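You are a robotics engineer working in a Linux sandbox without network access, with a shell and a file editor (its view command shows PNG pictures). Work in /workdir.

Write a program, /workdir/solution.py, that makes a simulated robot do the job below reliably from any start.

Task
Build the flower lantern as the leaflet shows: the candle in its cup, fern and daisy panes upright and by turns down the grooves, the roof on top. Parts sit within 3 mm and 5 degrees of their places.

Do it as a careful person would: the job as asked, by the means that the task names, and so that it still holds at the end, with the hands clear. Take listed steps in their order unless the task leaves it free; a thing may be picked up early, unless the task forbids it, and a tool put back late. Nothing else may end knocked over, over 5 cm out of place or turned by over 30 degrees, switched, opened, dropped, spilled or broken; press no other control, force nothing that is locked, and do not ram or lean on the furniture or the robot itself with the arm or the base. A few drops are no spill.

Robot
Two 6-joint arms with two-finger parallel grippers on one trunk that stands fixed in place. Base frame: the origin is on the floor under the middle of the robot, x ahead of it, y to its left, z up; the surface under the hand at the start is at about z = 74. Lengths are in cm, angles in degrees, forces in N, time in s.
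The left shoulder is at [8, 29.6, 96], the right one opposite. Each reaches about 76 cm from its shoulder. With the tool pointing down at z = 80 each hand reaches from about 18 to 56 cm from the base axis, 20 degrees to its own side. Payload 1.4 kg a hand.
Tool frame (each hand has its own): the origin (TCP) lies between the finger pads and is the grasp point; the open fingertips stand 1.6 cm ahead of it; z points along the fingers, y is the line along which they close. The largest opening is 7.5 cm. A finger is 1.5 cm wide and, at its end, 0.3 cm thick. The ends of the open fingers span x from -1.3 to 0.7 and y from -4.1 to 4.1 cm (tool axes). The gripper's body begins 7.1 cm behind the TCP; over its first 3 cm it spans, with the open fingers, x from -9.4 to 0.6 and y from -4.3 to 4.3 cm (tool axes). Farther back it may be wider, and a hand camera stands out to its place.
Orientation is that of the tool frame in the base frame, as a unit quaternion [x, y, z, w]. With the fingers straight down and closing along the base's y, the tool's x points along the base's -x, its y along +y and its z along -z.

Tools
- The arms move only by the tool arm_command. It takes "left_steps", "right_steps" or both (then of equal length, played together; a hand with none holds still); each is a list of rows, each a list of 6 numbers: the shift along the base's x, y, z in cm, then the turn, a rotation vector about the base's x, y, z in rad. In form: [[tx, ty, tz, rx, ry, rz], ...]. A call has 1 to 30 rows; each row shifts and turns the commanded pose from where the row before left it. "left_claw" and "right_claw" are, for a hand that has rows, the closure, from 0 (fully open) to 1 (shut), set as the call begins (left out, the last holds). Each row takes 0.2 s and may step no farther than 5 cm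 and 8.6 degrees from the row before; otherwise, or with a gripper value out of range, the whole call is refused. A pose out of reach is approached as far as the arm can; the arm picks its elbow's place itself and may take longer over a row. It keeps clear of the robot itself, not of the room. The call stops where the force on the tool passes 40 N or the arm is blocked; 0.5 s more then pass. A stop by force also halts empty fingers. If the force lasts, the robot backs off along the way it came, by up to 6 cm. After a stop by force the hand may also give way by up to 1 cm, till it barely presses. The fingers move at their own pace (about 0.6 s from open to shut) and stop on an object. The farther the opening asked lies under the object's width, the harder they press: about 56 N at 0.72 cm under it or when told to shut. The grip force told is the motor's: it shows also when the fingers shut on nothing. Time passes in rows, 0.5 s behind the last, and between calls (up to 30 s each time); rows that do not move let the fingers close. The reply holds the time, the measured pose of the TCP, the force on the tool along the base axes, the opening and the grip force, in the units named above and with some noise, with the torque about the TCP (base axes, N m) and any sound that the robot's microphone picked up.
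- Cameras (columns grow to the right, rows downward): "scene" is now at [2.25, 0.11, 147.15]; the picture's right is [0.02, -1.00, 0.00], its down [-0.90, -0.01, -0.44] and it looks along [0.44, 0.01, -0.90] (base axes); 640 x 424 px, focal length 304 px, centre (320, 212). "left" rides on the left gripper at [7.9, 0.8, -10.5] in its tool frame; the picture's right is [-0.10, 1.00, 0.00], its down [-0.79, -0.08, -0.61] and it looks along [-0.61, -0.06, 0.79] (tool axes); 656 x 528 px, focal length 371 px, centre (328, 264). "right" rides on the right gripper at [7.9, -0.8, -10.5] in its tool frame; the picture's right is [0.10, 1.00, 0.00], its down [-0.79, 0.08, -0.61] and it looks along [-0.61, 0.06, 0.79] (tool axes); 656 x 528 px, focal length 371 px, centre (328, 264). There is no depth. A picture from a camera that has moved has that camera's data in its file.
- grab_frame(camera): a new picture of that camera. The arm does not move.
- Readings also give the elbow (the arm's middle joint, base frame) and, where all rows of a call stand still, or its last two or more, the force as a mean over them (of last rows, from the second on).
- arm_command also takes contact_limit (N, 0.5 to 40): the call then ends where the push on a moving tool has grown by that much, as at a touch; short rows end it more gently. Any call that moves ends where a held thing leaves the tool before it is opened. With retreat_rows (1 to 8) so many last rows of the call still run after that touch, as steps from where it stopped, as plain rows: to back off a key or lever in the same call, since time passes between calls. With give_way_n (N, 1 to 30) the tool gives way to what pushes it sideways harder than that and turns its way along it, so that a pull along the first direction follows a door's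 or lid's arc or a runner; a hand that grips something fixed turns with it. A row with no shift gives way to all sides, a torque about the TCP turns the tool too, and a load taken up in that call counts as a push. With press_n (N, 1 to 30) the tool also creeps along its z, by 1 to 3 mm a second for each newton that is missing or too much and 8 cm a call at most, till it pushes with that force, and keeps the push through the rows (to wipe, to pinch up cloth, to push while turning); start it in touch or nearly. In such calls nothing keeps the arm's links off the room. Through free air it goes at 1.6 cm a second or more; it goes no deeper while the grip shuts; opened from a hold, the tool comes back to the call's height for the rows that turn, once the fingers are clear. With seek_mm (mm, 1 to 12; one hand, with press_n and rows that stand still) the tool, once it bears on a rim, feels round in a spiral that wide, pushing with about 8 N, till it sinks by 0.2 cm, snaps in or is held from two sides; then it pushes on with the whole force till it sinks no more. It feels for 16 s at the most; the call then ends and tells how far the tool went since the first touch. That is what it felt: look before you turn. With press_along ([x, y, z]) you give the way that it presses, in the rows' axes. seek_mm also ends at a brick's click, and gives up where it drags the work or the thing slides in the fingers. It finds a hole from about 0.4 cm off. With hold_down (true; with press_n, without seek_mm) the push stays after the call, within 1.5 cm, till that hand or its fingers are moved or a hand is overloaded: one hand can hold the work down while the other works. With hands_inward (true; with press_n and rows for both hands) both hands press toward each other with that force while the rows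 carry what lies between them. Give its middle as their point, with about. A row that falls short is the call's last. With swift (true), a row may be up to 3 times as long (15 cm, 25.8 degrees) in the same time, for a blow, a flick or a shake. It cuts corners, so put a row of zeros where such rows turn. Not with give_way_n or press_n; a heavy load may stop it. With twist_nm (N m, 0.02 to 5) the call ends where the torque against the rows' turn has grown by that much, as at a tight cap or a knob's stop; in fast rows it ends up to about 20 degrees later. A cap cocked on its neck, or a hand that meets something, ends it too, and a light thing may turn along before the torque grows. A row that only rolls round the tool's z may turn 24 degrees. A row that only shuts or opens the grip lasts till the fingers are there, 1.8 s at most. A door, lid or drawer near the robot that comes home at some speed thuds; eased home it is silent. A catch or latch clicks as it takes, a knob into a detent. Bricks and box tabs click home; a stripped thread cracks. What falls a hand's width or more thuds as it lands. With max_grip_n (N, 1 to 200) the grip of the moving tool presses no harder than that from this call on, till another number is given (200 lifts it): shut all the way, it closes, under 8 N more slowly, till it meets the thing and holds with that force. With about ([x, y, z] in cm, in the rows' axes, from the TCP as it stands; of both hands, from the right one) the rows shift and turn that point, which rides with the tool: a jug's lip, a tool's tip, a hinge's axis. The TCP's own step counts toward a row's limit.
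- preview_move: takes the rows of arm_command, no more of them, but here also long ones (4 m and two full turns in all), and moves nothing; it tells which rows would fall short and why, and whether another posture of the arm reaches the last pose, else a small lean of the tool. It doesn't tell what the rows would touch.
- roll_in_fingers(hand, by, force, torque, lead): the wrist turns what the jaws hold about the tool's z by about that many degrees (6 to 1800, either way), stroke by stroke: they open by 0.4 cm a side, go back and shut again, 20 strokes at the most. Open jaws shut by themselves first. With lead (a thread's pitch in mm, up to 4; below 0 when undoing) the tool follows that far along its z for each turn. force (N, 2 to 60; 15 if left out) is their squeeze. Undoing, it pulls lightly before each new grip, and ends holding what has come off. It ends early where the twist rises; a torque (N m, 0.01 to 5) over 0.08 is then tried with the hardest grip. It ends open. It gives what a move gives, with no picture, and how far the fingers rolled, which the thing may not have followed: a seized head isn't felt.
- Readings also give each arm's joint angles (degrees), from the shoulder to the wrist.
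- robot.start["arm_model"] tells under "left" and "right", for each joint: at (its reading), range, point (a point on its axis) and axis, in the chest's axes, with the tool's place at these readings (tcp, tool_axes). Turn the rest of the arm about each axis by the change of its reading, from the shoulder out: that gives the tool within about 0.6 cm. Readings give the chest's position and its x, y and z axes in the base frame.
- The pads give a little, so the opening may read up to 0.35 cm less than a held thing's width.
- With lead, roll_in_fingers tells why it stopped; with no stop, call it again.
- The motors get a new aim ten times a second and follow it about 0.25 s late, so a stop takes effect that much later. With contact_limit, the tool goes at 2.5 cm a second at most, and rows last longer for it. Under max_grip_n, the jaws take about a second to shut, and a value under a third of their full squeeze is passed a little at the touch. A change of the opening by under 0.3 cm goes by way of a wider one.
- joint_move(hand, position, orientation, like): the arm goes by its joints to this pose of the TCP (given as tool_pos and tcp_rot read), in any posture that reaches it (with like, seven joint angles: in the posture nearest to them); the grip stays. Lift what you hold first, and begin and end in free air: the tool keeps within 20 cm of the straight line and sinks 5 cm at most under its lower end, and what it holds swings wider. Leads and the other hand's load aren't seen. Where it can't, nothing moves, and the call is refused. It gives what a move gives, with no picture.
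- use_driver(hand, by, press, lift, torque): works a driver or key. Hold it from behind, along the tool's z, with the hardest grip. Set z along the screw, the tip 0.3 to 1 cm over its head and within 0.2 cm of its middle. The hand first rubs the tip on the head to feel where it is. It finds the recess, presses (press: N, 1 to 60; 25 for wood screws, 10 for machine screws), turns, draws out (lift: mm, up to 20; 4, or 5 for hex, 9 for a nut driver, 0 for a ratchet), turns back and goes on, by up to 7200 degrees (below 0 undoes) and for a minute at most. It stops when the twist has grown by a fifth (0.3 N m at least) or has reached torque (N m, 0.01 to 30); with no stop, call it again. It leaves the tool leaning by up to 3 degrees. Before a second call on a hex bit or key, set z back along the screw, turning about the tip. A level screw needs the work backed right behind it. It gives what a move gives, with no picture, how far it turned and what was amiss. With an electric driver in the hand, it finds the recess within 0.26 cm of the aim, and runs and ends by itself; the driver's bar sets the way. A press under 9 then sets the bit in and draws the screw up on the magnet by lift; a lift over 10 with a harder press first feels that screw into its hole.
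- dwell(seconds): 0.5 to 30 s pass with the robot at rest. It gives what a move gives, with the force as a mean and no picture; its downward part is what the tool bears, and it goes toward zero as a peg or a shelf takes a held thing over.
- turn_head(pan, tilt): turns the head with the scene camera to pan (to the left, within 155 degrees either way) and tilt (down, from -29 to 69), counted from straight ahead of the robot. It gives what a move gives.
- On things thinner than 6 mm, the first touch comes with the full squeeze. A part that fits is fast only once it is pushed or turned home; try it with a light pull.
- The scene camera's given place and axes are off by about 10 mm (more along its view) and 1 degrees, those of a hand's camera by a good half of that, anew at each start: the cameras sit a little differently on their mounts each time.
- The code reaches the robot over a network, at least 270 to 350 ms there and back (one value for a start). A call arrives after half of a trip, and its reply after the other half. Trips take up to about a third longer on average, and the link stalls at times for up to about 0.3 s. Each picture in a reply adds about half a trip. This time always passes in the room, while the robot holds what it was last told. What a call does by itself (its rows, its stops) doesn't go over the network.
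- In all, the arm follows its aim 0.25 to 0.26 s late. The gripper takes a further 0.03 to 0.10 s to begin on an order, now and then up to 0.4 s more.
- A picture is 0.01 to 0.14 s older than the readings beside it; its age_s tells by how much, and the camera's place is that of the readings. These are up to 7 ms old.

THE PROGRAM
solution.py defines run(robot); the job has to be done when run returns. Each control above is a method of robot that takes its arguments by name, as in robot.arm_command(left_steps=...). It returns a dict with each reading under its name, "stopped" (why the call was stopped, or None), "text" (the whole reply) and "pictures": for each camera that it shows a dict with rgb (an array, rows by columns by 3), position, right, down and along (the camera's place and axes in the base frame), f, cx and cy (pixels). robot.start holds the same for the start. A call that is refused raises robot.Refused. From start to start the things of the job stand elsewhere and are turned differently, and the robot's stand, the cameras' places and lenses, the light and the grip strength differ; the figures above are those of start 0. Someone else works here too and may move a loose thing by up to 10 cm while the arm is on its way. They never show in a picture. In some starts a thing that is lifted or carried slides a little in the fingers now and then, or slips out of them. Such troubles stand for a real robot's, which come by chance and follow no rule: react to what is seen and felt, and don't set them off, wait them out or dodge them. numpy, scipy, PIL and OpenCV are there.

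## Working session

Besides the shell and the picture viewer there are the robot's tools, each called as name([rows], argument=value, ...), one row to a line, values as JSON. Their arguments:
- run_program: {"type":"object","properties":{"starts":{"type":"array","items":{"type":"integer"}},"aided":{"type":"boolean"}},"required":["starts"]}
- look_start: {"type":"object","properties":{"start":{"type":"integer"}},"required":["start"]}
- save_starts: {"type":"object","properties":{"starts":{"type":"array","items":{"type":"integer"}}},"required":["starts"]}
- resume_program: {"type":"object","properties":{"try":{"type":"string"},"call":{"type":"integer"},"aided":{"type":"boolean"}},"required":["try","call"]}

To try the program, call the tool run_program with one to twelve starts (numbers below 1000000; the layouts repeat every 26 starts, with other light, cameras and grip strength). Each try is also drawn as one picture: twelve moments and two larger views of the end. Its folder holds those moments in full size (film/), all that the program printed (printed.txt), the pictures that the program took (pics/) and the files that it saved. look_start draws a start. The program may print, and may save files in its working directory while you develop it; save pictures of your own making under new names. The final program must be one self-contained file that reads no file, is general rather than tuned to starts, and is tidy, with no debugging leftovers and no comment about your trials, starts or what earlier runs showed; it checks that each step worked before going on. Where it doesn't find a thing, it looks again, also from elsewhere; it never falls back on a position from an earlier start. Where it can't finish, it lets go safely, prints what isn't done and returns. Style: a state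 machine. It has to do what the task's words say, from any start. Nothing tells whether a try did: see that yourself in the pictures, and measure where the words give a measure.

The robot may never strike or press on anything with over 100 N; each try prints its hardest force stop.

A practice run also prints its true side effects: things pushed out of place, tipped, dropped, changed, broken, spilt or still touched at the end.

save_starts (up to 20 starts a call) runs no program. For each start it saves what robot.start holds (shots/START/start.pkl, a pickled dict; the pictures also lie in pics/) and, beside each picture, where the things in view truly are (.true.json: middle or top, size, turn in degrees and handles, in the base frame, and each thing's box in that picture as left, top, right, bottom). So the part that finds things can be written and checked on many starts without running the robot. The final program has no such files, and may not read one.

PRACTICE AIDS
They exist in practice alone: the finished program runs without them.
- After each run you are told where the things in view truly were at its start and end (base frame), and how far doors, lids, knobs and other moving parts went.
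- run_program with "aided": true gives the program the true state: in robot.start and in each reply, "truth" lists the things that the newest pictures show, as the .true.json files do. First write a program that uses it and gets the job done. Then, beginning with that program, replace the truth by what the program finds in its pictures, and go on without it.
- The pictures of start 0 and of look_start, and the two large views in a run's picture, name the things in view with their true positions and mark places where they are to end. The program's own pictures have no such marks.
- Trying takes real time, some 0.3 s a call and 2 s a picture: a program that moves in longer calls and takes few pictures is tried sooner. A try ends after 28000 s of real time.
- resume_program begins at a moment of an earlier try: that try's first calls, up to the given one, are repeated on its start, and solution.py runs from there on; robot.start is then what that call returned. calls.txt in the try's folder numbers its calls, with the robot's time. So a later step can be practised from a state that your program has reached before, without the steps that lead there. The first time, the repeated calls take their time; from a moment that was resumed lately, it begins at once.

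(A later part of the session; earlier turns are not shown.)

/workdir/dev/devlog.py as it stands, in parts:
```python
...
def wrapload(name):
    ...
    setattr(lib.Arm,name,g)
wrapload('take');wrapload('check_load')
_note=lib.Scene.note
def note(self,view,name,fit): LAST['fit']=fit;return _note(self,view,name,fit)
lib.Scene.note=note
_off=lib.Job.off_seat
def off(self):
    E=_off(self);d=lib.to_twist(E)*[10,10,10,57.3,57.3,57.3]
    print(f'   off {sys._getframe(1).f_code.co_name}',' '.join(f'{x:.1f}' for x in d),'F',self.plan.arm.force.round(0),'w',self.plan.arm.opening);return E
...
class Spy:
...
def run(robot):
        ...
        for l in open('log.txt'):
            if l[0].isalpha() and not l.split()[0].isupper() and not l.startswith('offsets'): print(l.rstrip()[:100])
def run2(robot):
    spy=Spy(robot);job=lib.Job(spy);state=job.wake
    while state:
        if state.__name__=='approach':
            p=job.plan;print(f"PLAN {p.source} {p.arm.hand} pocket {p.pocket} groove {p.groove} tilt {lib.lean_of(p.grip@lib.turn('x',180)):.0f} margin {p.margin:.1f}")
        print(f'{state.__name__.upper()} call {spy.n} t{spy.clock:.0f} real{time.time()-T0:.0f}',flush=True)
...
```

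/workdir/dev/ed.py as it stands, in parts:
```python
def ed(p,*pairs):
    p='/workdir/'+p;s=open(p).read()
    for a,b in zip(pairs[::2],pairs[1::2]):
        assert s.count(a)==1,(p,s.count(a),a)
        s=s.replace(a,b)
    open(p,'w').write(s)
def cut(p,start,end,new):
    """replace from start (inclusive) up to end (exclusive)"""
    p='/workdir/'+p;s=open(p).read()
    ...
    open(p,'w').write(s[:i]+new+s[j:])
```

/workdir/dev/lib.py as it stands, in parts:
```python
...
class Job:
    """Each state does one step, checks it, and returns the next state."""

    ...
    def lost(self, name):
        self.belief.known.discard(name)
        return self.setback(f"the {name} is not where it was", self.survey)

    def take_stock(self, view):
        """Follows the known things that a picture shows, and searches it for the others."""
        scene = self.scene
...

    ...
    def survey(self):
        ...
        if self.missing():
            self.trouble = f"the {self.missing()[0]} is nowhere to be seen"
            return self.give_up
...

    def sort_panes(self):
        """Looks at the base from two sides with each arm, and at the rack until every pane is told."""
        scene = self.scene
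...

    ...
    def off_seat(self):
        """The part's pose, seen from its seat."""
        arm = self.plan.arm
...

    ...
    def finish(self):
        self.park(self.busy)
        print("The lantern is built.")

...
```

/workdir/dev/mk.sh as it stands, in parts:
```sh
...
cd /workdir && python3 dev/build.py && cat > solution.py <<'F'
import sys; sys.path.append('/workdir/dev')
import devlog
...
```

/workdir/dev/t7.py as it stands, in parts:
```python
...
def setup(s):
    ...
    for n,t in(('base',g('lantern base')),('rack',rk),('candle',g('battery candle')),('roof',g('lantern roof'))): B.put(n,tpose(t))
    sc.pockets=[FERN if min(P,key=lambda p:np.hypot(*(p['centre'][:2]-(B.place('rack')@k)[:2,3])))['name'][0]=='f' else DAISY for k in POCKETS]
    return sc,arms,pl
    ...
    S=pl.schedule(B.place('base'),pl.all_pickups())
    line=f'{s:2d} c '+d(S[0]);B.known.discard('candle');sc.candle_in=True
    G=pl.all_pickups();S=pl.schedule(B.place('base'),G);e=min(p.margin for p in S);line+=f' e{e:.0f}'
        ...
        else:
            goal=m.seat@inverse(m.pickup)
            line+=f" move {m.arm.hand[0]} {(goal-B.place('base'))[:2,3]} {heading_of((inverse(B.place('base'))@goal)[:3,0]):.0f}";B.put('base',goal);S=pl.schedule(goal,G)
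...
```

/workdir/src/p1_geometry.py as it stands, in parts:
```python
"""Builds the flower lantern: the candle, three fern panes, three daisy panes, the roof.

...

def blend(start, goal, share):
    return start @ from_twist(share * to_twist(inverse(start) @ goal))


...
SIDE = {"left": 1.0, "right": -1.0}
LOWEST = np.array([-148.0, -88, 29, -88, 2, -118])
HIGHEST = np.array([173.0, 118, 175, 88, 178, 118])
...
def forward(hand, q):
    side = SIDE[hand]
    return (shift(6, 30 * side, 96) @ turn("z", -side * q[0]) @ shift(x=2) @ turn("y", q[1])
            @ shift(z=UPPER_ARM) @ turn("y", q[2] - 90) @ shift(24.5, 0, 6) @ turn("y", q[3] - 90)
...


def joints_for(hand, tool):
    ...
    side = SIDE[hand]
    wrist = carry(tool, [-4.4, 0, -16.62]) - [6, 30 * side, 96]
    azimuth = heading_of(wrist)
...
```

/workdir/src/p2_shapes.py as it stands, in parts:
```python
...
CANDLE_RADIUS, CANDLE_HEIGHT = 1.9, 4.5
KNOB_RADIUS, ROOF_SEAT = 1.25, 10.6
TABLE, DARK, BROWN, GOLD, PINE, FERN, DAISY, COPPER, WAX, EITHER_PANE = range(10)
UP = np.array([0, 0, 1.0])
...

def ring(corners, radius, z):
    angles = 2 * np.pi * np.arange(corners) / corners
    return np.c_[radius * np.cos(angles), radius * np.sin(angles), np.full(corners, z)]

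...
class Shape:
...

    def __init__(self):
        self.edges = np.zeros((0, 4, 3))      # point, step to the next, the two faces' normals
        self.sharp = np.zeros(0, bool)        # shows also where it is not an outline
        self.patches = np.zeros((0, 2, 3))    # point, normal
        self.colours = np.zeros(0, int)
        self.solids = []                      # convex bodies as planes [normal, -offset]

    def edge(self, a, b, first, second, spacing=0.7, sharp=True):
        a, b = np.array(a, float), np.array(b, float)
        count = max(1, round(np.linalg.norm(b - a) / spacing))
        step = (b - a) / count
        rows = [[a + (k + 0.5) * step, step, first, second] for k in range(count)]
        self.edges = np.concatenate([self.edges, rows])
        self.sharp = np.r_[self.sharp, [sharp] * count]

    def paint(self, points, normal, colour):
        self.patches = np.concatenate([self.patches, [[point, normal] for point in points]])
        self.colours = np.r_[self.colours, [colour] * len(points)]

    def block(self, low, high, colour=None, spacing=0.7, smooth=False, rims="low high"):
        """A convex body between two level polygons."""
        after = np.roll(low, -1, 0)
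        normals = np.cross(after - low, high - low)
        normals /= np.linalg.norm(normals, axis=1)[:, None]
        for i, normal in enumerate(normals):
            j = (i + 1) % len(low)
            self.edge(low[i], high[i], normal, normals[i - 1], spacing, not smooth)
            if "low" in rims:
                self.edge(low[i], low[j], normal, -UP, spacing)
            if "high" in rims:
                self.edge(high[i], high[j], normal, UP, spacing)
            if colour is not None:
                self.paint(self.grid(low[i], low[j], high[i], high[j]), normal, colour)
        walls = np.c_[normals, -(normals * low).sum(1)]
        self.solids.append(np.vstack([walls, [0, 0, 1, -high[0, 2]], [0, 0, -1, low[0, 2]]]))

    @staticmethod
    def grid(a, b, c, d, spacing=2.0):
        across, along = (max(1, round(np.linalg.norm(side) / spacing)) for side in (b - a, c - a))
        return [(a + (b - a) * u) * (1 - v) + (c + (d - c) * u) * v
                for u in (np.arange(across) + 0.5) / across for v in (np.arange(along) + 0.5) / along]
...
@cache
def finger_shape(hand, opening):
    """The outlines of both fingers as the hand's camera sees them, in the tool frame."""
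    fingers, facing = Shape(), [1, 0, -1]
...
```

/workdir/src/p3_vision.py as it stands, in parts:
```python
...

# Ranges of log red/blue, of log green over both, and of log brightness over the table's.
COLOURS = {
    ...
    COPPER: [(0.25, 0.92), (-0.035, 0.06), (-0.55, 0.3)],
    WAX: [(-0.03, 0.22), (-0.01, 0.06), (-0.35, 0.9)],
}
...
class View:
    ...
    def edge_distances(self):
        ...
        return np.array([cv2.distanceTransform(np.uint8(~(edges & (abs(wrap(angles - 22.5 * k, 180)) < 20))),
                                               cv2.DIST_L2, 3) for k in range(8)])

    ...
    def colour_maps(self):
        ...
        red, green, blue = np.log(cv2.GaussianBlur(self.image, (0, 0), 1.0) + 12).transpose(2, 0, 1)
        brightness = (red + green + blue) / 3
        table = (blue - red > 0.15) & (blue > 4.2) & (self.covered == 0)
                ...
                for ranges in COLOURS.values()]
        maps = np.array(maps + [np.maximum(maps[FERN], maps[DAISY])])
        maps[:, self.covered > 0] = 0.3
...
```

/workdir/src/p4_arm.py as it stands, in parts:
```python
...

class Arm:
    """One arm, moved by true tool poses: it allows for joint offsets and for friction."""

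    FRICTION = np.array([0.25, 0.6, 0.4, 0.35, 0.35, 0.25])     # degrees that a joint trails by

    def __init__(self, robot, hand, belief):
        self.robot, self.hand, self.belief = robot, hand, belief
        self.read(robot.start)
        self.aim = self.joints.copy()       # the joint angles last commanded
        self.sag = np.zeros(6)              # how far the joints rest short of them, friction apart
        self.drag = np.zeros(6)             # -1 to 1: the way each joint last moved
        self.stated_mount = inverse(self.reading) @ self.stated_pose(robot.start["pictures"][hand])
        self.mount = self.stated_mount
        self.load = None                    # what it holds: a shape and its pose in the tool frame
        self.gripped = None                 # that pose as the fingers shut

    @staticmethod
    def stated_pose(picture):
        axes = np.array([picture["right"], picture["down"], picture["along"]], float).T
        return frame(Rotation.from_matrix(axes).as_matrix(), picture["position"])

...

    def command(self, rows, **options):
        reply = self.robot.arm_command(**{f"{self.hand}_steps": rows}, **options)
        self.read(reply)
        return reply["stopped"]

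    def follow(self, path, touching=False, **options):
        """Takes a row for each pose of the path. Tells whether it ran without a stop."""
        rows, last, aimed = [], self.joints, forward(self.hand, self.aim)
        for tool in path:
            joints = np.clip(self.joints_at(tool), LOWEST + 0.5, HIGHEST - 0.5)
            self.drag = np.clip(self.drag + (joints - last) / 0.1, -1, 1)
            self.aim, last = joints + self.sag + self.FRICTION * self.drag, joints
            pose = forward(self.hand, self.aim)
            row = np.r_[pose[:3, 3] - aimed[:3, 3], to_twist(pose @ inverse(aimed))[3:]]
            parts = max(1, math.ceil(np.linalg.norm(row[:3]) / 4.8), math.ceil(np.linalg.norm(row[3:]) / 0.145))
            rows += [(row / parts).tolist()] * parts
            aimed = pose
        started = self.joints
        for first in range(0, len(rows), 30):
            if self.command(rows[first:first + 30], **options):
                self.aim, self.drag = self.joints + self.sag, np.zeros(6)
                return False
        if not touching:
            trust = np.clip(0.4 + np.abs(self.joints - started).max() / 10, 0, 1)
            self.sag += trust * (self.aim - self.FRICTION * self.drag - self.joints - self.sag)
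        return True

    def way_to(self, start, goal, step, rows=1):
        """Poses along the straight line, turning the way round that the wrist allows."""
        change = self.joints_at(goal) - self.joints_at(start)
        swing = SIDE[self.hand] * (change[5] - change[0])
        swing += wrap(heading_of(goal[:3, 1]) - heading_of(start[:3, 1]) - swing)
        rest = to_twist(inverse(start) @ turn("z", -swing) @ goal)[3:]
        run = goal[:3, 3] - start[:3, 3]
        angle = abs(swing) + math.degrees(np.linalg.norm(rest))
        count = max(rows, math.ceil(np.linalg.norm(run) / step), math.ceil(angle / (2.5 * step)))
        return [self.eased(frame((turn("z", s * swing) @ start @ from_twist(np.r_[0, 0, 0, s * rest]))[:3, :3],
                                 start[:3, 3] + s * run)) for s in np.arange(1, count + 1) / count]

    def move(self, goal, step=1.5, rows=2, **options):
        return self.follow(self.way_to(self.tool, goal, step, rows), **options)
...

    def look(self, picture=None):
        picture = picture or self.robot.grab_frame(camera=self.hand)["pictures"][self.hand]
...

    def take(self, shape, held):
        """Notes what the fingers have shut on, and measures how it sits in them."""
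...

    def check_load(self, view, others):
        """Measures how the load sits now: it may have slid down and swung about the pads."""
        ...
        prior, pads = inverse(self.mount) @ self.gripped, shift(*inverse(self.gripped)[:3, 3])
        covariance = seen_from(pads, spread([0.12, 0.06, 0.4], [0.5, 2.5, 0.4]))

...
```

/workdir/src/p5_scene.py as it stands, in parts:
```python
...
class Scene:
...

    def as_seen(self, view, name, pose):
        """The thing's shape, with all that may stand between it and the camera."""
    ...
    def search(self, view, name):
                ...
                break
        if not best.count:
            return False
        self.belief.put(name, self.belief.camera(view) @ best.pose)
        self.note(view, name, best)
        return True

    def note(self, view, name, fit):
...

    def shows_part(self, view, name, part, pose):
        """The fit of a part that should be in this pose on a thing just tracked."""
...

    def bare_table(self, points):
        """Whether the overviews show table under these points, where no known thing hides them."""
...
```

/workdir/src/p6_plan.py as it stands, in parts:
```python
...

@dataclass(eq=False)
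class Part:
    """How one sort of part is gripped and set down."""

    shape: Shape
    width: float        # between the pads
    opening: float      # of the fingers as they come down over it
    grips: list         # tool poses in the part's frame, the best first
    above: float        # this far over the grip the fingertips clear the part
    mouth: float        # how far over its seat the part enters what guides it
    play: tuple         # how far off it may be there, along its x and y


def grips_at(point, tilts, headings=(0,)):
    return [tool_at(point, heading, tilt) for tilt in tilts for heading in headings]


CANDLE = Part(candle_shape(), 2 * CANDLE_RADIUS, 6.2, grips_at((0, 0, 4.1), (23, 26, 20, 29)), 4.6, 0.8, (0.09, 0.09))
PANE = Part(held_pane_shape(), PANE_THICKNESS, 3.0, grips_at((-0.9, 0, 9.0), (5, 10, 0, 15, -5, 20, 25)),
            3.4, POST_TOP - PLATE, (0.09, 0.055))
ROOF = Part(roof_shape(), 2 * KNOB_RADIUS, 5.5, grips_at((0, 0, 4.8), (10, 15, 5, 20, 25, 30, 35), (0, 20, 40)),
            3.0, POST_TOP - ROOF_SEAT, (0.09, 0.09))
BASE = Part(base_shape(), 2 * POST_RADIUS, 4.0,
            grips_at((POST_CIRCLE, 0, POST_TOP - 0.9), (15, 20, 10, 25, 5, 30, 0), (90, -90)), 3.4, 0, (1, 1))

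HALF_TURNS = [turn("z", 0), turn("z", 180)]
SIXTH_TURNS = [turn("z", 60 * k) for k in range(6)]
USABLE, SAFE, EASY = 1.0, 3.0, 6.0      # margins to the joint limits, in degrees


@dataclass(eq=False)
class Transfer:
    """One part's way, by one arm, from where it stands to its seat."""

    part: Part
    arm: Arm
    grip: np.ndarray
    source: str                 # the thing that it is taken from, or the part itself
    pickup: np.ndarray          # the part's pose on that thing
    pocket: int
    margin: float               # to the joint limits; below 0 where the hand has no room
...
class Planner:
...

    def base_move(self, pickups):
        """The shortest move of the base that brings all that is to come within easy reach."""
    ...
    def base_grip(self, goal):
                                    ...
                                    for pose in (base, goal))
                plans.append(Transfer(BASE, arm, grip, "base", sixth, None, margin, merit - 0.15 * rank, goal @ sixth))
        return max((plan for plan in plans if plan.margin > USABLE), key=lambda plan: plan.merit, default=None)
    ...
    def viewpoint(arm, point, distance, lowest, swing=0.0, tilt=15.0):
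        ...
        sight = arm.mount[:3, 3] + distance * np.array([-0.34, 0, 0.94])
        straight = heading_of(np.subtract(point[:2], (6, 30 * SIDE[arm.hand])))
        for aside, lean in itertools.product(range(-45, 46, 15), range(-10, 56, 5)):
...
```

```bash
cd /workdir; export OMP_NUM_THREADS=1 OPENBLAS_NUM_THREADS=1; cp -r src dev/src_old; python3 - <<'E'
import sys;sys.path.insert(0,'dev')
from ed import *
ed('src/p1_geometry.py','''def blend(start, goal, share):''','''def row_between(start, goal):
    """The shift, and the turn about the base's axes, that lead from one pose to another."""
    return np.r_[goal[:3, 3] - start[:3, 3], to_twist(goal @ inverse(start))[3:]]


def after_row(pose, row):
    return frame(from_twist(row)[:3, :3] @ pose[:3, :3], pose[:3, 3] + row[:3])


def near(pose, other, within, degrees):
    row = row_between(pose, other)
    return np.linalg.norm(row[:3]) < within and np.linalg.norm(row[3:]) < math.radians(degrees)


def blend(start, goal, share):''')
ed('src/p2_shapes.py','''KNOB_RADIUS, ROOF_SEAT = 1.25, 10.6''','''KNOB_RADIUS, ROOF_SEAT = 1.25, 10.6
POCKET_DEPTH = 1.8''','''@cache
def finger_shape(''','''@cache
def platform_shape():
    """The robot's own platform, with the room that the arms keep from it."""
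    platform = Shape()
    platform.block(rectangle([-30, -46], [18, 46], 79.5), rectangle([-30, -46], [18, 46], 88.3), spacing=99)
    return platform


@cache
def finger_shape(''')
ed('src/p3_vision.py','''# Ranges of log red/blue, of log green over both, and of log brightness over the table's.''',
'''# Ranges of log red/blue, of log green over both, and of log brightness, with the table as the gauge.
TABLE_TRAITS = (-0.34, 0.03, 0.0)''',
"WAX: [(-0.03, 0.22), (-0.01, 0.06), (-0.35, 0.9)]","WAX: [(-0.01, 0.27), (0.005, 0.06), (-0.4, 0.9)]",
'''cv2.DIST_L2, 3) for k in range(8)])''','''cv2.DIST_L2, 3).clip(0, 999) for k in range(8)])''')
cut('src/p3_vision.py','''        brightness = (red + green + blue) / 3''','''        maps = np.array(maps + [''','''        traits = np.array([red - blue, green - (red + blue) / 2, (red + green + blue) / 3])
        table = (blue - red > 0.12) & (blue > 4.2) & (self.covered == 0)
        cast = np.median(traits[:, table], axis=1) - TABLE_TRAITS if table.sum() > 5000 else np.array([0, 0, 5.0])
        traits -= cast.astype(np.float32)[:, None, None]
        maps = [np.exp(-0.5 * sum(((trait - trait.clip(*limits)) / softness) ** 2
                                  for trait, softness, limits in zip(traits, (0.05, 0.015, 0.12), ranges)).clip(0, 30))
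                for ranges in COLOURS.values()]
''')
cut('src/p4_arm.py','class Arm:','''    @staticmethod
    def stated_pose''','''class Arm:
    """One arm, moved by true tool poses: it allows for joint offsets, sag and friction."""

    FRICTION = np.array([0.28, 0.75, 0.5, 0.38, 0.4, 0.31])     # degrees that a moving joint trails by
    QUIVER = FRICTION * [1, 1, -1, 1, 1, 1]                     # frees the joints, but hardly moves the tool
    FADING = np.array([2.4, -2.1, 1.8, -1.5, 1.2, -0.9, 0])
    MOST_SAG = np.array([1.2, 1.2, 1.5, 0.035, 0.035, 0.035])

    def __init__(self, robot, hand, belief):
        self.robot, self.hand, self.belief = robot, hand, belief
        self.read(robot.start)
        self.aim = self.reading             # the pose last commanded
        self.sag = np.zeros(6)              # the row from where the tool rests to its aim, friction apart
        self.drag = np.zeros(6)             # -1 to 1: the way each joint last moved
        self.stated_mount = inverse(self.reading) @ self.stated_pose(robot.start["pictures"][hand])
        self.mount = self.stated_mount
        self.load = None                    # what it holds: a shape and its pose in the tool frame
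        self.gripped = None                 # that pose as the fingers shut

''')
cut('src/p4_arm.py','''    def command(self, rows''','''    def look(self''','''    def command(self, rows, **options):
        """Tells whether the rows ran without a stop."""
        reply = self.robot.arm_command(**{f"{self.hand}_steps": rows}, **options)
        self.read(reply)
        if reply["stopped"]:
            self.aim, self.drag = self.reading, np.zeros(6)
        return not reply["stopped"]

    def steer(self, aims, **options):
        """Takes the aim through these joint angles."""
        rows = []
        for joints in aims:
            pose = after_row(forward(self.hand, joints), self.sag)
            row, self.aim = row_between(self.aim, pose), pose
            parts = max(1, math.ceil(np.linalg.norm(row[:3]) / 4.8), math.ceil(np.linalg.norm(row[3:]) / 0.145))
            rows += [(row / parts).tolist()] * parts
        return all(self.command(rows[first:first + 30], **options) for first in range(0, len(rows), 30))

    def joints_along(self, path):
        return np.clip([self.joints_at(tool) for tool in path], LOWEST + 0.5, HIGHEST - 0.5)

    def follow(self, path, settle=False, **options):
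        """Takes a row for each pose. To settle, in free air, the joints quiver to rest at the last."""
        goals, aims = self.joints_along(path), []
        for last, joints in zip([self.joints, *goals], goals):
            way = np.sign(joints - last)
            self.drag = way + (self.drag - way) * np.exp(-abs(joints - last) / 0.17)
            aims.append(joints + self.FRICTION * self.drag)
        if not settle:
            return self.steer(aims, **options) and near(self.tool, path[-1], 2.5, 6)
        self.drag, rest = np.zeros(6), forward(self.hand, goals[-1])
        if not (self.steer([*aims, *goals[-1] + np.outer(self.FADING, self.QUIVER)]) and near(self.reading, rest, 2, 4)):
            return False
        trust = 0.4 if near(self.reading, rest, 0.15, 0.4) else 0.85
        self.sag = np.clip(self.sag + trust * row_between(self.reading, rest), -self.MOST_SAG, self.MOST_SAG)
        return True

    def way_to(self, start, goal, step, rows=1):
        """Poses on the direct way round the shoulder, turning the way that the wrist allows."""
        change = self.joints_at(goal) - self.joints_at(start)
        swing = SIDE[self.hand] * (change[5] - change[0])
        swing += wrap(heading_of(goal[:3, 1]) - heading_of(start[:3, 1]) - swing)
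        rest = to_twist(inverse(start) @ turn("z", -swing) @ goal)[3:]
        first, last = (pose[:3, 3] - SHOULDER[self.hand] for pose in (start, goal))
        sweep = wrap(heading_of(last) - heading_of(first))
        run = carry(turn("z", -sweep), last) - first
        angle = abs(swing) + math.degrees(np.linalg.norm(rest))
        count = max(rows, math.ceil(np.linalg.norm(last - first) / step), math.ceil(angle / (2.5 * step)))
        return [self.eased(frame((turn("z", s * swing) @ start @ from_twist(np.r_[0, 0, 0, s * rest]))[:3, :3],
                                 SHOULDER[self.hand] + carry(turn("z", s * sweep), first + s * run)))
                for s in np.arange(1, count + 1) / count]

    def move(self, goal, step=1.5, **options):
        return self.follow(self.way_to(self.tool, goal, step, 2), **options)

    def travel(self, goal, height, step=2.6, **options):
        """Goes up to the height, across, and down to the goal."""
        raised = [shift(z=height - pose[2, 3]) @ pose for pose in (self.tool, goal) if pose[2, 3] < height - 0.3]
        stops = [self.tool, *raised, goal]
        return self.follow([pose for a, b in zip(stops, stops[1:]) for pose in self.way_to(a, b, step)], **options)

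    def wiggle_to(self, goal):
        """Goes slowly with the joints quivering, so that a part feels its way past a rim."""
        goals = self.joints_along(self.way_to(self.tool, goal, 0.15, 6))
        goals = np.vstack([goals, [goals[-1]] * len(self.FADING)])
        sizes = np.r_[self.FADING[0] * (-1.0) ** np.arange(len(goals) - len(self.FADING), 0, -1), self.FADING]
        self.drag = np.zeros(6)
        return self.steer(goals + 0.8 * np.outer(sizes, self.QUIVER))

    def open_to(self, width):
        self.command([[0.0] * 6] * 3, **{f"{self.hand}_claw": float(np.clip(1 - width / 7.5, 0, 1))})

''')
cut('src/p4_arm.py','''    def take(self, shape''','''    def check_load''','')
ed('src/p4_arm.py','spread([0.12, 0.06, 0.4], [0.5, 2.5, 0.4]))','spread([0.15, 0.06, 0.4], [0.6, 2.5, 0.5]))')
ed('src/p1_geometry.py','''LOWEST = np''','''SHOULDER = {hand: np.array([6, 30 * side, 96]) for hand, side in SIDE.items()}
LOWEST = np''','shift(6, 30 * side, 96) @','shift(*SHOULDER[hand]) @','- [6, 30 * side, 96]','- SHOULDER[hand]')

cut('src/p5_scene.py','''    def __init__(self):''','''    def as_seen''','''    def __init__(self):
        self.belief = Belief()
        self.kinds = [EITHER_PANE] * 6      # the panes go by the numbers of the pockets that they came from
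        self.rests = {k: ("rack", pocket) for k, pocket in enumerate(POCKETS)}      # on what, and in what pose
        self.rests.update(candle=("candle", np.eye(4)), roof=("roof", np.eye(4)))
        self.seated = {}                    # the parts that are in their places; for a pane, in which groove
        self.sighting = {}
        self.overviews = []

    def needed(self):
        """The things that the job still has to do with."""
        holders = {thing for thing, _ in self.rests.values()}
        return [name for name in ("base", "rack", "roof", "candle") if name == "base" or name in holders]

    def patterns(self):
        """The ways to have ferns and daisies by turns in the grooves that agree with the seated panes."""
        return [kinds for kinds in ([FERN, DAISY] * 3, [DAISY, FERN] * 3)
                if all(groove is None or kinds[groove] == self.kinds[key] for key, groove in self.seated.items())]

    def free_grooves(self, pattern, kind):
        return [k for k in range(6) if pattern[k] == kind and k not in self.seated.values()]

    def shape(self, name):
        """A thing with the parts that rest on it, and the table around it."""
        bare, radius = {"base": (base_shape, 9.8), "rack": (rack_shape, 11.5),
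                        "candle": (candle_shape, 3.4), "roof": (roof_shape, 9.8)}[name]
        shape = Shape().add(bare()).surround(radius)
        for key, (thing, pose) in self.rests.items():
            if thing == name and key in range(6):
                shape.add(pane_shape(self.kinds[key], 0.35 if name == "rack" else 0.05), pose, edges=False)
            elif thing == name != key:
                shape.hide_behind(candle_shape() if key == "candle" else roof_shape(), pose)
        return shape

    def obstacles(self, apart_from=None):
        shape = Shape().hide_behind(platform_shape(), np.eye(4))
        for name in self.belief.known - {apart_from}:
            shape.hide_behind(self.shape(name), self.belief.place(name))
        return shape

''')
ed('src/p5_scene.py','''        if not best.count:
            return False
''','''        if not best.count:
            return False
        if name == "base":
            pose = max((best.pose @ sixth for sixth in SIXTH_TURNS), key=lambda pose: round(view.tint(shape, pose), 2))
            best = view.refine(self.as_seen(view, name, pose), pose, spread(0.3, 1))
''')
cut('src/p5_scene.py','''    def shows_part''','''    def bare_table''','''    def find_part(self, view, name, key, part):
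        """The pose in which a part rests on a thing just tracked; None if it is not about where it should be."""
        entry, thing = self.rests.pop(key), self.sighting[name][1]
        shape = Shape().add(part).hide_behind(self.as_seen(view, name, thing), inverse(entry[1]))
        self.rests[key] = entry
        fit = view.locate(shape, thing @ entry[1], spread([0.2, 0.2, 0.6], 2))
        return inverse(thing) @ fit.pose if fit.support > 0.6 and fit.tint > 0.45 and fit.count > 15 else None

    def sort_panes(self):
        """Tells ferns from daisies by their colours, as far as the rack's last picture shows them."""
        view, pose = self.sighting["rack"]
        solids = self.as_seen(view, "rack", pose).solids
        for k in (k for k in range(6) if self.kinds[k] == EITHER_PANE):
            pane = Shape().add(pane_shape(EITHER_PANE, 0.35), POCKETS[k])
            pane.solids = solids
            points, _ = view.visible_patches(pane, pose)
            fern, daisy = view.colours_at(carry(pose, points))[[FERN, DAISY]].sum(1)
            if max(fern, daisy) > max(3, 4 * min(fern, daisy)):
                self.kinds[k] = FERN if fern > daisy else DAISY

''')
ed('src/p2_shapes.py','''

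def ring(''','''HALF_TURNS = [turn("z", 0), turn("z", 180)]
SIXTH_TURNS = [turn("z", 60 * k) for k in range(6)]


def ring(''')

cut('src/p6_plan.py','''@dataclass(eq=False)
class Part''','''    def base_move''','''@dataclass(eq=False)
class Part:
    """How one sort of part is gripped and set in."""

    shape: Shape
    turns: list         # that leave it as it is
    grips: list         # tool poses in the part's frame, the best first
    width: float        # between the pads
    opening: float      # of the fingers as they come down over it
    above: float        # this far over the grip the fingertips clear the part
    mouth: float        # how far over its seat the part enters what guides it
    play: tuple         # how far off it may be there, along its x and y


def grips_at(point, tilts, headings=(0,)):
    return [tool_at(point, heading, tilt) for tilt in tilts for heading in headings]


CANDLE = Part(candle_shape(), [turn("z", 15 * k) for k in range(24)], grips_at((0, 0, 4.1), (23, 26, 20, 29)),
              width=2 * CANDLE_RADIUS, opening=6.2, above=4.6, mouth=0.8, play=(0.09, 0.09))
PANE = Part(held_pane_shape(), HALF_TURNS, grips_at((-0.9, 0, 9.0), (5, 10, 0, 15, -5, 20, 25)),
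            width=PANE_THICKNESS, opening=3.0, above=3.4, mouth=POST_TOP - PLATE, play=(0.09, 0.055))
ROOF = Part(roof_shape(), SIXTH_TURNS, grips_at((0, 0, 4.8), (10, 15, 5, 20, 25, 30, 35), (0, 20, 40)),
            width=2 * KNOB_RADIUS, opening=5.5, above=3.0, mouth=POST_TOP - ROOF_SEAT, play=(0.09, 0.09))
BASE = Part(base_shape(), SIXTH_TURNS, grips_at((POST_CIRCLE, 0, POST_TOP - 0.9), (15, 20, 10, 25, 5, 30, 0), (90, -90)),
            width=2 * POST_RADIUS, opening=4.0, above=3.4, mouth=0, play=(1, 1))
PARTS = {"candle": CANDLE, **dict.fromkeys(range(6), PANE), "roof": ROOF, "base": BASE}

USABLE, SAFE, EASY = 1.0, 3.0, 6.0      # margins to the joint limits, in degrees


@dataclass(eq=False)
class Transfer:
    """One part's way, by one arm, from where it rests to a seat."""

    key: object                 # the part's name, or a pane's number
    arm: Arm
    grip: np.ndarray
    source: str                 # the thing that it is taken from, which may be the part itself
    pickup: np.ndarray          # the part's pose on that thing
    margin: float               # to the joint limits; below 0 where the hand has no room
    merit: float
    target: str = "base"        # the thing that it goes onto, or the table
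    seat: np.ndarray = None     # the part's pose on that
    groove: int = None

    @property
    def part(self):
        return PARTS[self.key]


def worth(transfers):
    return min((min(plan.margin, SAFE) for plan in transfers), default=SAFE), sum(plan.merit for plan in transfers)


def best_of(transfers):
    return max(transfers, key=lambda plan: worth([plan]))


class Planner:
    """Chooses arms, grips and places that are within reach and clear of the other things."""

    def __init__(self, scene, arms):
        self.scene, self.arms = scene, arms
        self.failed = []        # arms and tool poses at which a grip did not work out

    @staticmethod
    def rate(arm, tool, rise, opening, solids):
        """The margin and the merit of a tool pose that is come to from this far above."""
        margin, room = min(EASY, arm.margin(tool), arm.margin(shift(z=rise) @ tool)), 0.7
        if solids and margin > USABLE:
            points = carry(tool, hand_points(opening))
            room = min(room, clearance(points, solids), np.hypot(*points[:, :2].T).min() - 11)
        if room < 0.15:
            return -10.0, -20.0
        return margin, margin + 5 * room - abs(arm.joints_at(tool)[5]) / 100

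    def pickups(self, key):
        """For each arm and grip, the best way round to take a part."""
        part, (source, rest) = PARTS[key], self.scene.rests[key]
        thing, solids = self.scene.belief.place(source), self.scene.obstacles().solids

        def option(arm, rank, pose):
            tool = thing @ pose @ part.grips[rank]
            margin, merit = self.rate(arm, tool, part.above + 3, part.opening, solids)
            failures = sum(arm is other and near(tool, tried, 2, 20) for other, tried in self.failed)
            return Transfer(key, arm, part.grips[rank], source, pose, margin,
                            merit - 2 * rank / len(part.grips) - 3 * failures)

        plans = [best_of(option(arm, rank, rest @ turned) for turned in part.turns)
                 for arm in self.arms.values() for rank in range(len(part.grips))]
        return [plan for plan in plans if plan.margin > USABLE] or [best_of(plans)]

    def all_pickups(self):
        return {key: self.pickups(key) for key in self.scene.rests if key not in self.scene.seated}

    def best_seat(self, plan, thing, seats, solids):
        """The margin, the merit and the pose of the best of these seats on a thing."""
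        rise = POST_TOP + 1.0 - seats[0][2, 3]
        return max(((*self.rate(plan.arm, shift(z=0.2) @ thing @ seat @ plan.grip, rise, plan.part.width + 1.0, solids),
                     seat) for seat in seats), key=lambda option: option[1])

    @staticmethod
    def seats_on_base(part, groove):
        if part is PANE:
            return [GROOVES[groove] @ half for half in HALF_TURNS]
        seat = turn("z", 30) @ shift(z=PLATE) if part is CANDLE else shift(z=ROOF_SEAT)
        return [sixth @ seat for sixth in SIXTH_TURNS]

    def schedule(self, base, pickups, thorough=True):
        """The best transfers for all that is left, in the leaflet's order, with the base at this pose."""
        scene, seats = self.scene, {}
        solids = thorough and scene.obstacles("base").hide_behind(scene.shape("base"), base).solids

        def seated(plan, groove):
            index = plan.arm, id(plan.grip), groove
            if index not in seats:
                seats[index] = self.best_seat(plan, base, self.seats_on_base(plan.part, groove), solids)
            margin, merit, seat = seats[index]
            return replace(plan, margin=min(margin, plan.margin), merit=merit + plan.merit, seat=seat, groove=groove)

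        @cache
        def best(key, groove=None):
            return best_of(seated(plan, groove) for plan in pickups[key])

        def panes_for(pattern):
            plans = []
            for kind in (FERN, DAISY):
                panes = [k for k in range(6) if k in pickups and scene.kinds[k] == kind]
                plans += max(([best(*pair) for pair in zip(panes, order)]
                              for order in itertools.permutations(scene.free_grooves(pattern, kind))), key=worth)
            return plans

        candle, roof = ([best(key)] if key in pickups else [] for key in ("candle", "roof"))
        return candle + max(map(panes_for, scene.patterns()), key=worth) + roof

    def held_to(self, plan, target, seats, groove=None):
        """A transfer of the part in the hand to the best of these seats."""
        plan = replace(plan, grip=inverse(plan.arm.load[1]), target=target, groove=groove)
        thing = shift(z=TABLE_HEIGHT) if target == "table" else self.scene.belief.place(target)
        plan.margin, plan.merit, plan.seat = self.best_seat(plan, thing, seats, self.scene.obstacles().solids)
        return plan

    def reseat(self, plan):
        """The best seat on the base for the part in the hand."""
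        scene = self.scene
        grooves = [None] if plan.part is not PANE else [
            k for pattern in scene.patterns() for k in scene.free_grooves(pattern, scene.kinds[plan.key])]
        return best_of(self.held_to(plan, "base", self.seats_on_base(plan.part, k), k) for k in grooves)

    def put_back(self, plan):
        """A place where the part in the hand is safe: an empty pocket, or bare table near where it stood."""
        scene = self.scene
        if plan.part is PANE and "rack" in scene.belief.known:
            taken = [pose for thing, pose in scene.rests.values() if thing == "rack"]
            plan = self.held_to(plan, "rack", [pocket @ half for pocket in POCKETS for half in HALF_TURNS
                                               if not any(near(pocket, pose, 2, 360) for pose in taken)])
            if plan.margin > 0:
                return plan
        outline, solids = ring(12, 9.0 if plan.part is ROOF else 3.5, 0), scene.obstacles().solids
        x, y = scene.belief.place(plan.source)[:2, 3]
        spots = [shift(a, b) for a in np.arange(22, 46, 2.0) for b in np.arange(-36, 37, 2.0)]
        for spot in sorted(spots, key=lambda spot: math.hypot(spot[0, 3] - x, spot[1, 3] - y)):
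            foot = carry(shift(z=TABLE_HEIGHT) @ spot, np.vstack([outline, outline / 2]))
            if clearance(foot + UP, solids) > 1 and scene.bare_table(foot):
                plan = self.held_to(plan, "table", [spot @ sixth for sixth in SIXTH_TURNS])
                if plan.margin > SAFE:
                    return plan
        return self.held_to(plan, "table", [shift(x, y) @ sixth for sixth in SIXTH_TURNS])

''')
ed('src/p6_plan.py','''                plans.append(Transfer(BASE, arm, grip, "base", sixth, None, margin, merit - 0.15 * rank, goal @ sixth))''',
'''                merit -= 0.15 * rank + 3 * sum(near(base @ sixth @ grip, tried, 2, 20) for _, tried in self.failed)
                plans.append(Transfer("base", arm, grip, "base", sixth, margin, merit,
                                      "table", shift(z=-TABLE_HEIGHT) @ goal @ sixth))''',
'np.subtract(point[:2], (6, 30 * SIDE[arm.hand]))','point - SHOULDER[arm.hand]')
E
cat > src/p7_job.py <<'E'
# ----------------------------------------------------------------------- state machine

CLEAR = 88.0        # what the hand carries, or its fingertips, pass over the things at this height
TOUCH = 14.0        # a push of so many newtons ends a move toward the work
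LOOKOUTS = [[(28, 18, -5), (29, 27, -75)], [(34, 26, 15), (36, 10, -25)], [(27, 12, -50), (34, 8, 60), (30, 36, -40)]]
BIASES = [(0, 0), (0, 0), (0, 1), (0, -1), (1, 0), (-1, 0), (0, 0), (1, 1), (-1, -1), (1, -1), (-1, 1), (0, 2), (0, -2)]
PATIENCE = 40


class Job:
    """Each state does one step, checks it, and returns the next state."""

    def __init__(self, robot):
        self.robot = robot
        self.scene = Scene()
        self.belief = self.scene.belief
        self.arms = {hand: Arm(robot, hand, self.belief) for hand in SIDE}
        self.planner = Planner(self.scene, self.arms)
        self.busy = None                # the arm that is over the work; the other is parked
        self.plan = None
        self.resume = self.sort_panes   # the state to go on with after a survey
        self.misses = 0                 # how often the part in the hand has not gone in
        self.base_moves = 0
        self.setbacks = 0
        self.trouble = None             # why the job is being given up

    def run(self):
        state = self.wake
        while state:
            state = state()

    # --- helpers

    def name_of(self, key):
        return {FERN: "fern pane", DAISY: "daisy pane"}.get(self.scene.kinds[key], "pane") if key in range(6) else key

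    def setback(self, trouble, state, weight=1):
        print(f"{trouble[0].upper()}{trouble[1:]}.")
        self.setbacks += weight
        return state if self.setbacks <= PATIENCE else self.give_up(trouble)

    def give_up(self, trouble):
        """The state that lets go safely: what the hand holds is put back first."""
        first_time, self.trouble, self.setbacks = not self.trouble, self.trouble or trouble, PATIENCE - 6
        if not (self.plan and self.plan.arm.load):
            return self.finish
        if not first_time:
            self.belief.known.discard("rack")
        return self.put_back

    def lost(self, name, resume):
        self.belief.known.discard(name)
        self.resume = resume
        return self.setback(f"the {name} is not where it was", self.survey)

    def height_for(self, arm):
        hanging = -arm.load[1][:3, 3] @ arm.load[1][:3, 2] if arm.load else 2.2
        return CLEAR + hanging + 3 * (self.scene.rests.get("roof", [None])[0] == "base")

    def go(self, arm, goal, **options):
        if self.busy not in (None, arm):
            self.park(self.busy)
        self.busy = arm
        return arm.travel(arm.eased(goal), self.height_for(arm), **options)

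    def park(self, arm):
        side = SIDE[arm.hand]
        arm.travel(arm.eased(tool_at((24, 50 * side, 103), 40 * side, 15)), self.height_for(arm) + 4)

    def rise(self, arm, by=0.0):
        arm.move(arm.eased(shift(z=max(by, self.height_for(arm) - arm.tool[2, 3])) @ arm.tool))

    def look_at(self, arm, name, distance=30.0, **options):
        point = carry(self.belief.place(name), [0, 0, 4])
        self.go(arm, self.planner.viewpoint(arm, point, distance, self.height_for(arm) + 3, **options))
        return arm.look()

    def arms_by_nearness(self, name):
        y = self.belief.place(name)[1, 3]
        return sorted(self.arms.values(), key=lambda arm: -SIDE[arm.hand] * y)

    def take_stock(self, view):
        """Follows the known things that a picture shows, and searches it for the others."""
        scene, known = self.scene, self.belief.known
        for name in scene.needed():
            if name in known:
                if scene.in_sight(view, name) and not scene.track(view, name):
                    scene.search(view, name)
            elif name != "candle" or known:
                scene.search(view, name)
        scene.overviews = scene.overviews[-7:] + [view]

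    def missing(self):
        return [name for name in self.scene.needed() if name not in self.belief.known]

    def holding(self):
        return self.plan.arm.opening > 0.4 * self.plan.part.width

    def let_go(self):
        arm, part = self.plan.arm, self.plan.part
        arm.open_to(part.width + (1.0 if part is CANDLE else 1.8))
        arm.load = None
        self.rise(arm, part.above + 2.5)

    def grip_pose(self):
        return self.scene.seen_at(self.plan.source) @ self.plan.pickup @ self.plan.grip

    def seat_pose(self, height):
        """The tool's pose with the part this high over its seat; after a miss, a little beside it."""
        plan = self.plan
        bias = 1.6 * np.multiply(BIASES[self.misses], plan.part.play)
        return self.scene.seen_at(plan.target) @ plan.seat @ shift(*bias, height) @ inverse(plan.arm.load[1])

    def off_seat(self):
        """The part's pose, seen from its seat."""
        plan = self.plan
        return inverse(self.scene.seen_at(plan.target) @ plan.seat) @ plan.arm.tool @ plan.arm.load[1]

    def mouth(self):
        return POCKET_DEPTH if self.plan.target == "rack" else self.plan.part.mouth

    # --- finding the parts

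    def wake(self):
        for arm in sorted(self.arms.values(), key=lambda arm: SIDE[arm.hand] * arm.tool[1, 3]):
            found = arm.calibrate(self.robot.start["pictures"][arm.hand])
            self.park(arm)
            if not (found or arm.calibrate()):
                print(f"The {arm.hand} camera does not show its fingers well; its stated place is used.")
        return self.survey

    def survey(self):
        """Looks about, from more and more places, until all that is needed is found."""
        if self.busy:
            self.take_stock(self.look_at(self.busy, self.missing()[0], 36))
        for lookouts in LOOKOUTS:
            for arm in sorted(self.arms.values(), key=lambda arm: arm is not self.busy):
                for x, y, heading in lookouts:
                    if not self.missing():
                        return self.resume
                    side = SIDE[arm.hand]
                    self.go(arm, tool_at((x, y * side, 102), heading * side, 12))
                    self.take_stock(arm.look())
        if self.missing():
            return self.setback(f"the {self.missing()[0]} is nowhere to be seen", self.survey, PATIENCE // 2)
        return self.resume

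    def sort_panes(self):
        """Looks at the base from two sides with each arm, and at the rack until every pane is told."""
        scene = self.scene
        scene.sort_panes()
        for arm in self.arms_by_nearness("rack")[::-1]:
            for swing in (-25, 25):
                self.take_stock(self.look_at(arm, "base", swing=swing))
                scene.sort_panes()
        for swing, tilt in ((0, 25), (35, 25), (-35, 25), (60, 15), (-60, 15), (0, 40)):
            if EITHER_PANE in scene.kinds:
                self.take_stock(self.look_at(self.busy, "rack", swing=swing, tilt=tilt))
                scene.sort_panes()
        if scene.kinds.count(FERN) == scene.kinds.count(DAISY) == 3:
            return self.choose
        scene.kinds = [EITHER_PANE] * 6
        self.setbacks += 8
        return self.lost("rack", self.sort_panes)

    # --- taking a part

    def choose(self):
        """Plans the next part's transfer, or first a move of the base to within reach."""
        if self.trouble or len(self.scene.seated) == 8:
            return self.finish
        pickups = self.planner.all_pickups()
        plans = self.planner.schedule(self.belief.place("base"), pickups)
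        self.plan = min(plans, key=lambda plan: plan.source != "base")
        soon = [self.plan] if self.plan.part is CANDLE or self.base_moves > 1 else plans
        if worth(soon)[0] < (SAFE if self.base_moves < 2 else USABLE) and self.plan.source != "base":
            self.plan = self.planner.base_move(pickups) or self.plan
        if self.plan.margin < USABLE:
            self.belief.known.discard(self.plan.source)
            self.resume = self.choose
            return self.setback(f"the {self.name_of(self.plan.key)} or its seat is out of reach", self.survey, 10)
        return self.approach

    def approach(self):
        plan, scene = self.plan, self.scene
        arm, above = plan.arm, plan.part.above
        grip = self.belief.place(plan.source) @ plan.pickup @ plan.grip
        self.planner.failed.append((arm, grip))
        arm.open_to(plan.part.opening)
        self.go(arm, shift(z=above + 3.5) @ grip, settle=True)
        if not scene.track(arm.look(), plan.source):
            return self.lost(plan.source, self.choose)
        for _ in range(3):
            arm.move(shift(z=above) @ self.grip_pose(), settle=True)
            if not scene.track(arm.look(), plan.source):
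                return self.lost(plan.source, self.choose)
            if near(arm.tool, shift(z=above) @ self.grip_pose(), 0.5, 2.5):
                return self.grasp
        return self.setback(f"the hand does not come to rest over the {self.name_of(plan.key)}", self.choose)

    def grasp(self):
        plan = self.plan
        arm, part = plan.arm, plan.part
        descended = arm.move(shift(z=0.5) @ self.grip_pose(), 0.5, contact_limit=TOUCH)
        for _ in range(2):
            if not (descended and arm.move(self.grip_pose(), settle=True) and self.scene.track(arm.look(), plan.source)):
                break
            off = to_twist(inverse(self.grip_pose()) @ arm.tool)
            if np.linalg.norm(off[:3]) < 0.3:
                arm.open_to(0)
                if abs(arm.opening + 0.12 - part.width) > min(0.3, 0.45 * part.width):
                    break
                arm.gripped = inverse(plan.grip @ from_twist(off * [1, 0, 1, 0, 1, 0]))
                arm.load = part.shape, arm.gripped
                self.planner.failed.pop()
                return self.set_down if part is BASE else self.lift
        arm.open_to(part.opening)
        self.rise(arm, part.above + 3)
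        return self.setback(f"the grip on the {self.name_of(plan.key)} missed", self.choose)

    def lift(self):
        plan = self.plan
        del self.scene.rests[plan.key]
        self.belief.known.discard(plan.key)
        self.misses = 0
        plan.arm.move(shift(z=2.5) @ plan.arm.tool, 0.8)
        return self.carry if self.holding() else self.dropped

    # --- setting it in

    def carry(self):
        """Brings the part over its seat, and measures how it sits in the fingers."""
        plan, scene = self.plan, self.scene
        arm = plan.arm
        height = POST_TOP + 2.3 - plan.seat[2, 3]
        over = shift(z=height) @ self.belief.place(plan.target) @ plan.seat @ inverse(arm.load[1])
        if plan.part is ROOF:
            over = max((over @ shift(y=15 * side) for side in (-1, 1)), key=lambda tool: self.outlook(arm, tool))
        self.go(arm, over, settle=True)
        if not self.holding():
            return self.dropped
        view = arm.look()
        arm.check_load(view, scene.obstacles())
        view.load = arm.load
        if not scene.track(view, plan.target):
            return self.lost(plan.target, self.reseat)
        if arm.margin(self.seat_pose(0.2)) < 0:
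            return self.setback(f"the seat of the {self.name_of(plan.key)} is out of reach", self.reseat)
        return self.enter

    def outlook(self, arm, tool):
        """How good a pose is for seeing the base past the roof in the hand."""
        camera = arm.eased(tool) @ arm.mount
        points = carry(self.belief.place("base"), base_shape().edges[::5, 0])
        placed = carry(inverse(camera), points)
        in_frame = (abs(placed[:, :2]) < placed[:, 2:] * [0.85, 0.68]).all(1)
        solids = Shape().hide_behind(arm.load[0], tool @ arm.load[1]).solids
        return (in_frame & ~hidden(camera[:3, 3], points, solids)).mean() + min(arm.margin(tool), 0) / 20

    def enter(self):
        """Lines the part up over what guides it, and works it in."""
        plan, mouth = self.plan, self.mouth()
        arm, part = plan.arm, plan.part
        if part is ROOF:
            arm.move(self.seat_pose(2.8), settle=True)
        for height in np.arange(mouth + 0.8, self.off_seat()[2, 3] - 1, 5)[::-1].tolist() + [mouth + 0.8] * 2:
            if near(arm.tool, self.seat_pose(mouth + 0.8), 0.15, 1):
                break
            arm.move(self.seat_pose(height), 0.7, settle=True)
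            if not self.holding():
                return self.dropped
            if part is not ROOF and not self.scene.track(arm.look(), plan.target):
                self.rise(arm)
                return self.lost(plan.target, self.reseat)
        arm.wiggle_to(self.seat_pose(mouth - 0.7))
        if not self.holding():
            return self.dropped
        return self.lower if self.off_seat()[2, 3] < mouth - 0.3 else self.withdraw

    def lower(self):
        """Slides the part down until it rests, and lets go."""
        arm, before = self.plan.arm, math.inf
        while 0.2 < (left := self.off_seat()[2, 3]) < before - 0.15 and self.holding():
            arm.move(self.seat_pose(max(left - 3.5, -0.25)), 0.5, contact_limit=TOUCH)
            before = left
        if left > 1.5 and self.holding():
            return self.withdraw
        self.let_go()
        return self.verify

    def withdraw(self):
        self.rise(self.plan.arm)
        self.misses += 1
        if self.misses < len(BIASES):
            return self.carry
        return self.setback(f"the {self.name_of(self.plan.key)} does not go in", self.put_back, 10)

    def reseat(self):
        """Finds the part in the hand a seat within reach; else it is put back."""
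        if self.plan.target != "base":
            return self.put_back
        self.plan = self.planner.reseat(self.plan)
        return self.carry if self.plan.margin > USABLE else self.put_back

    def put_back(self):
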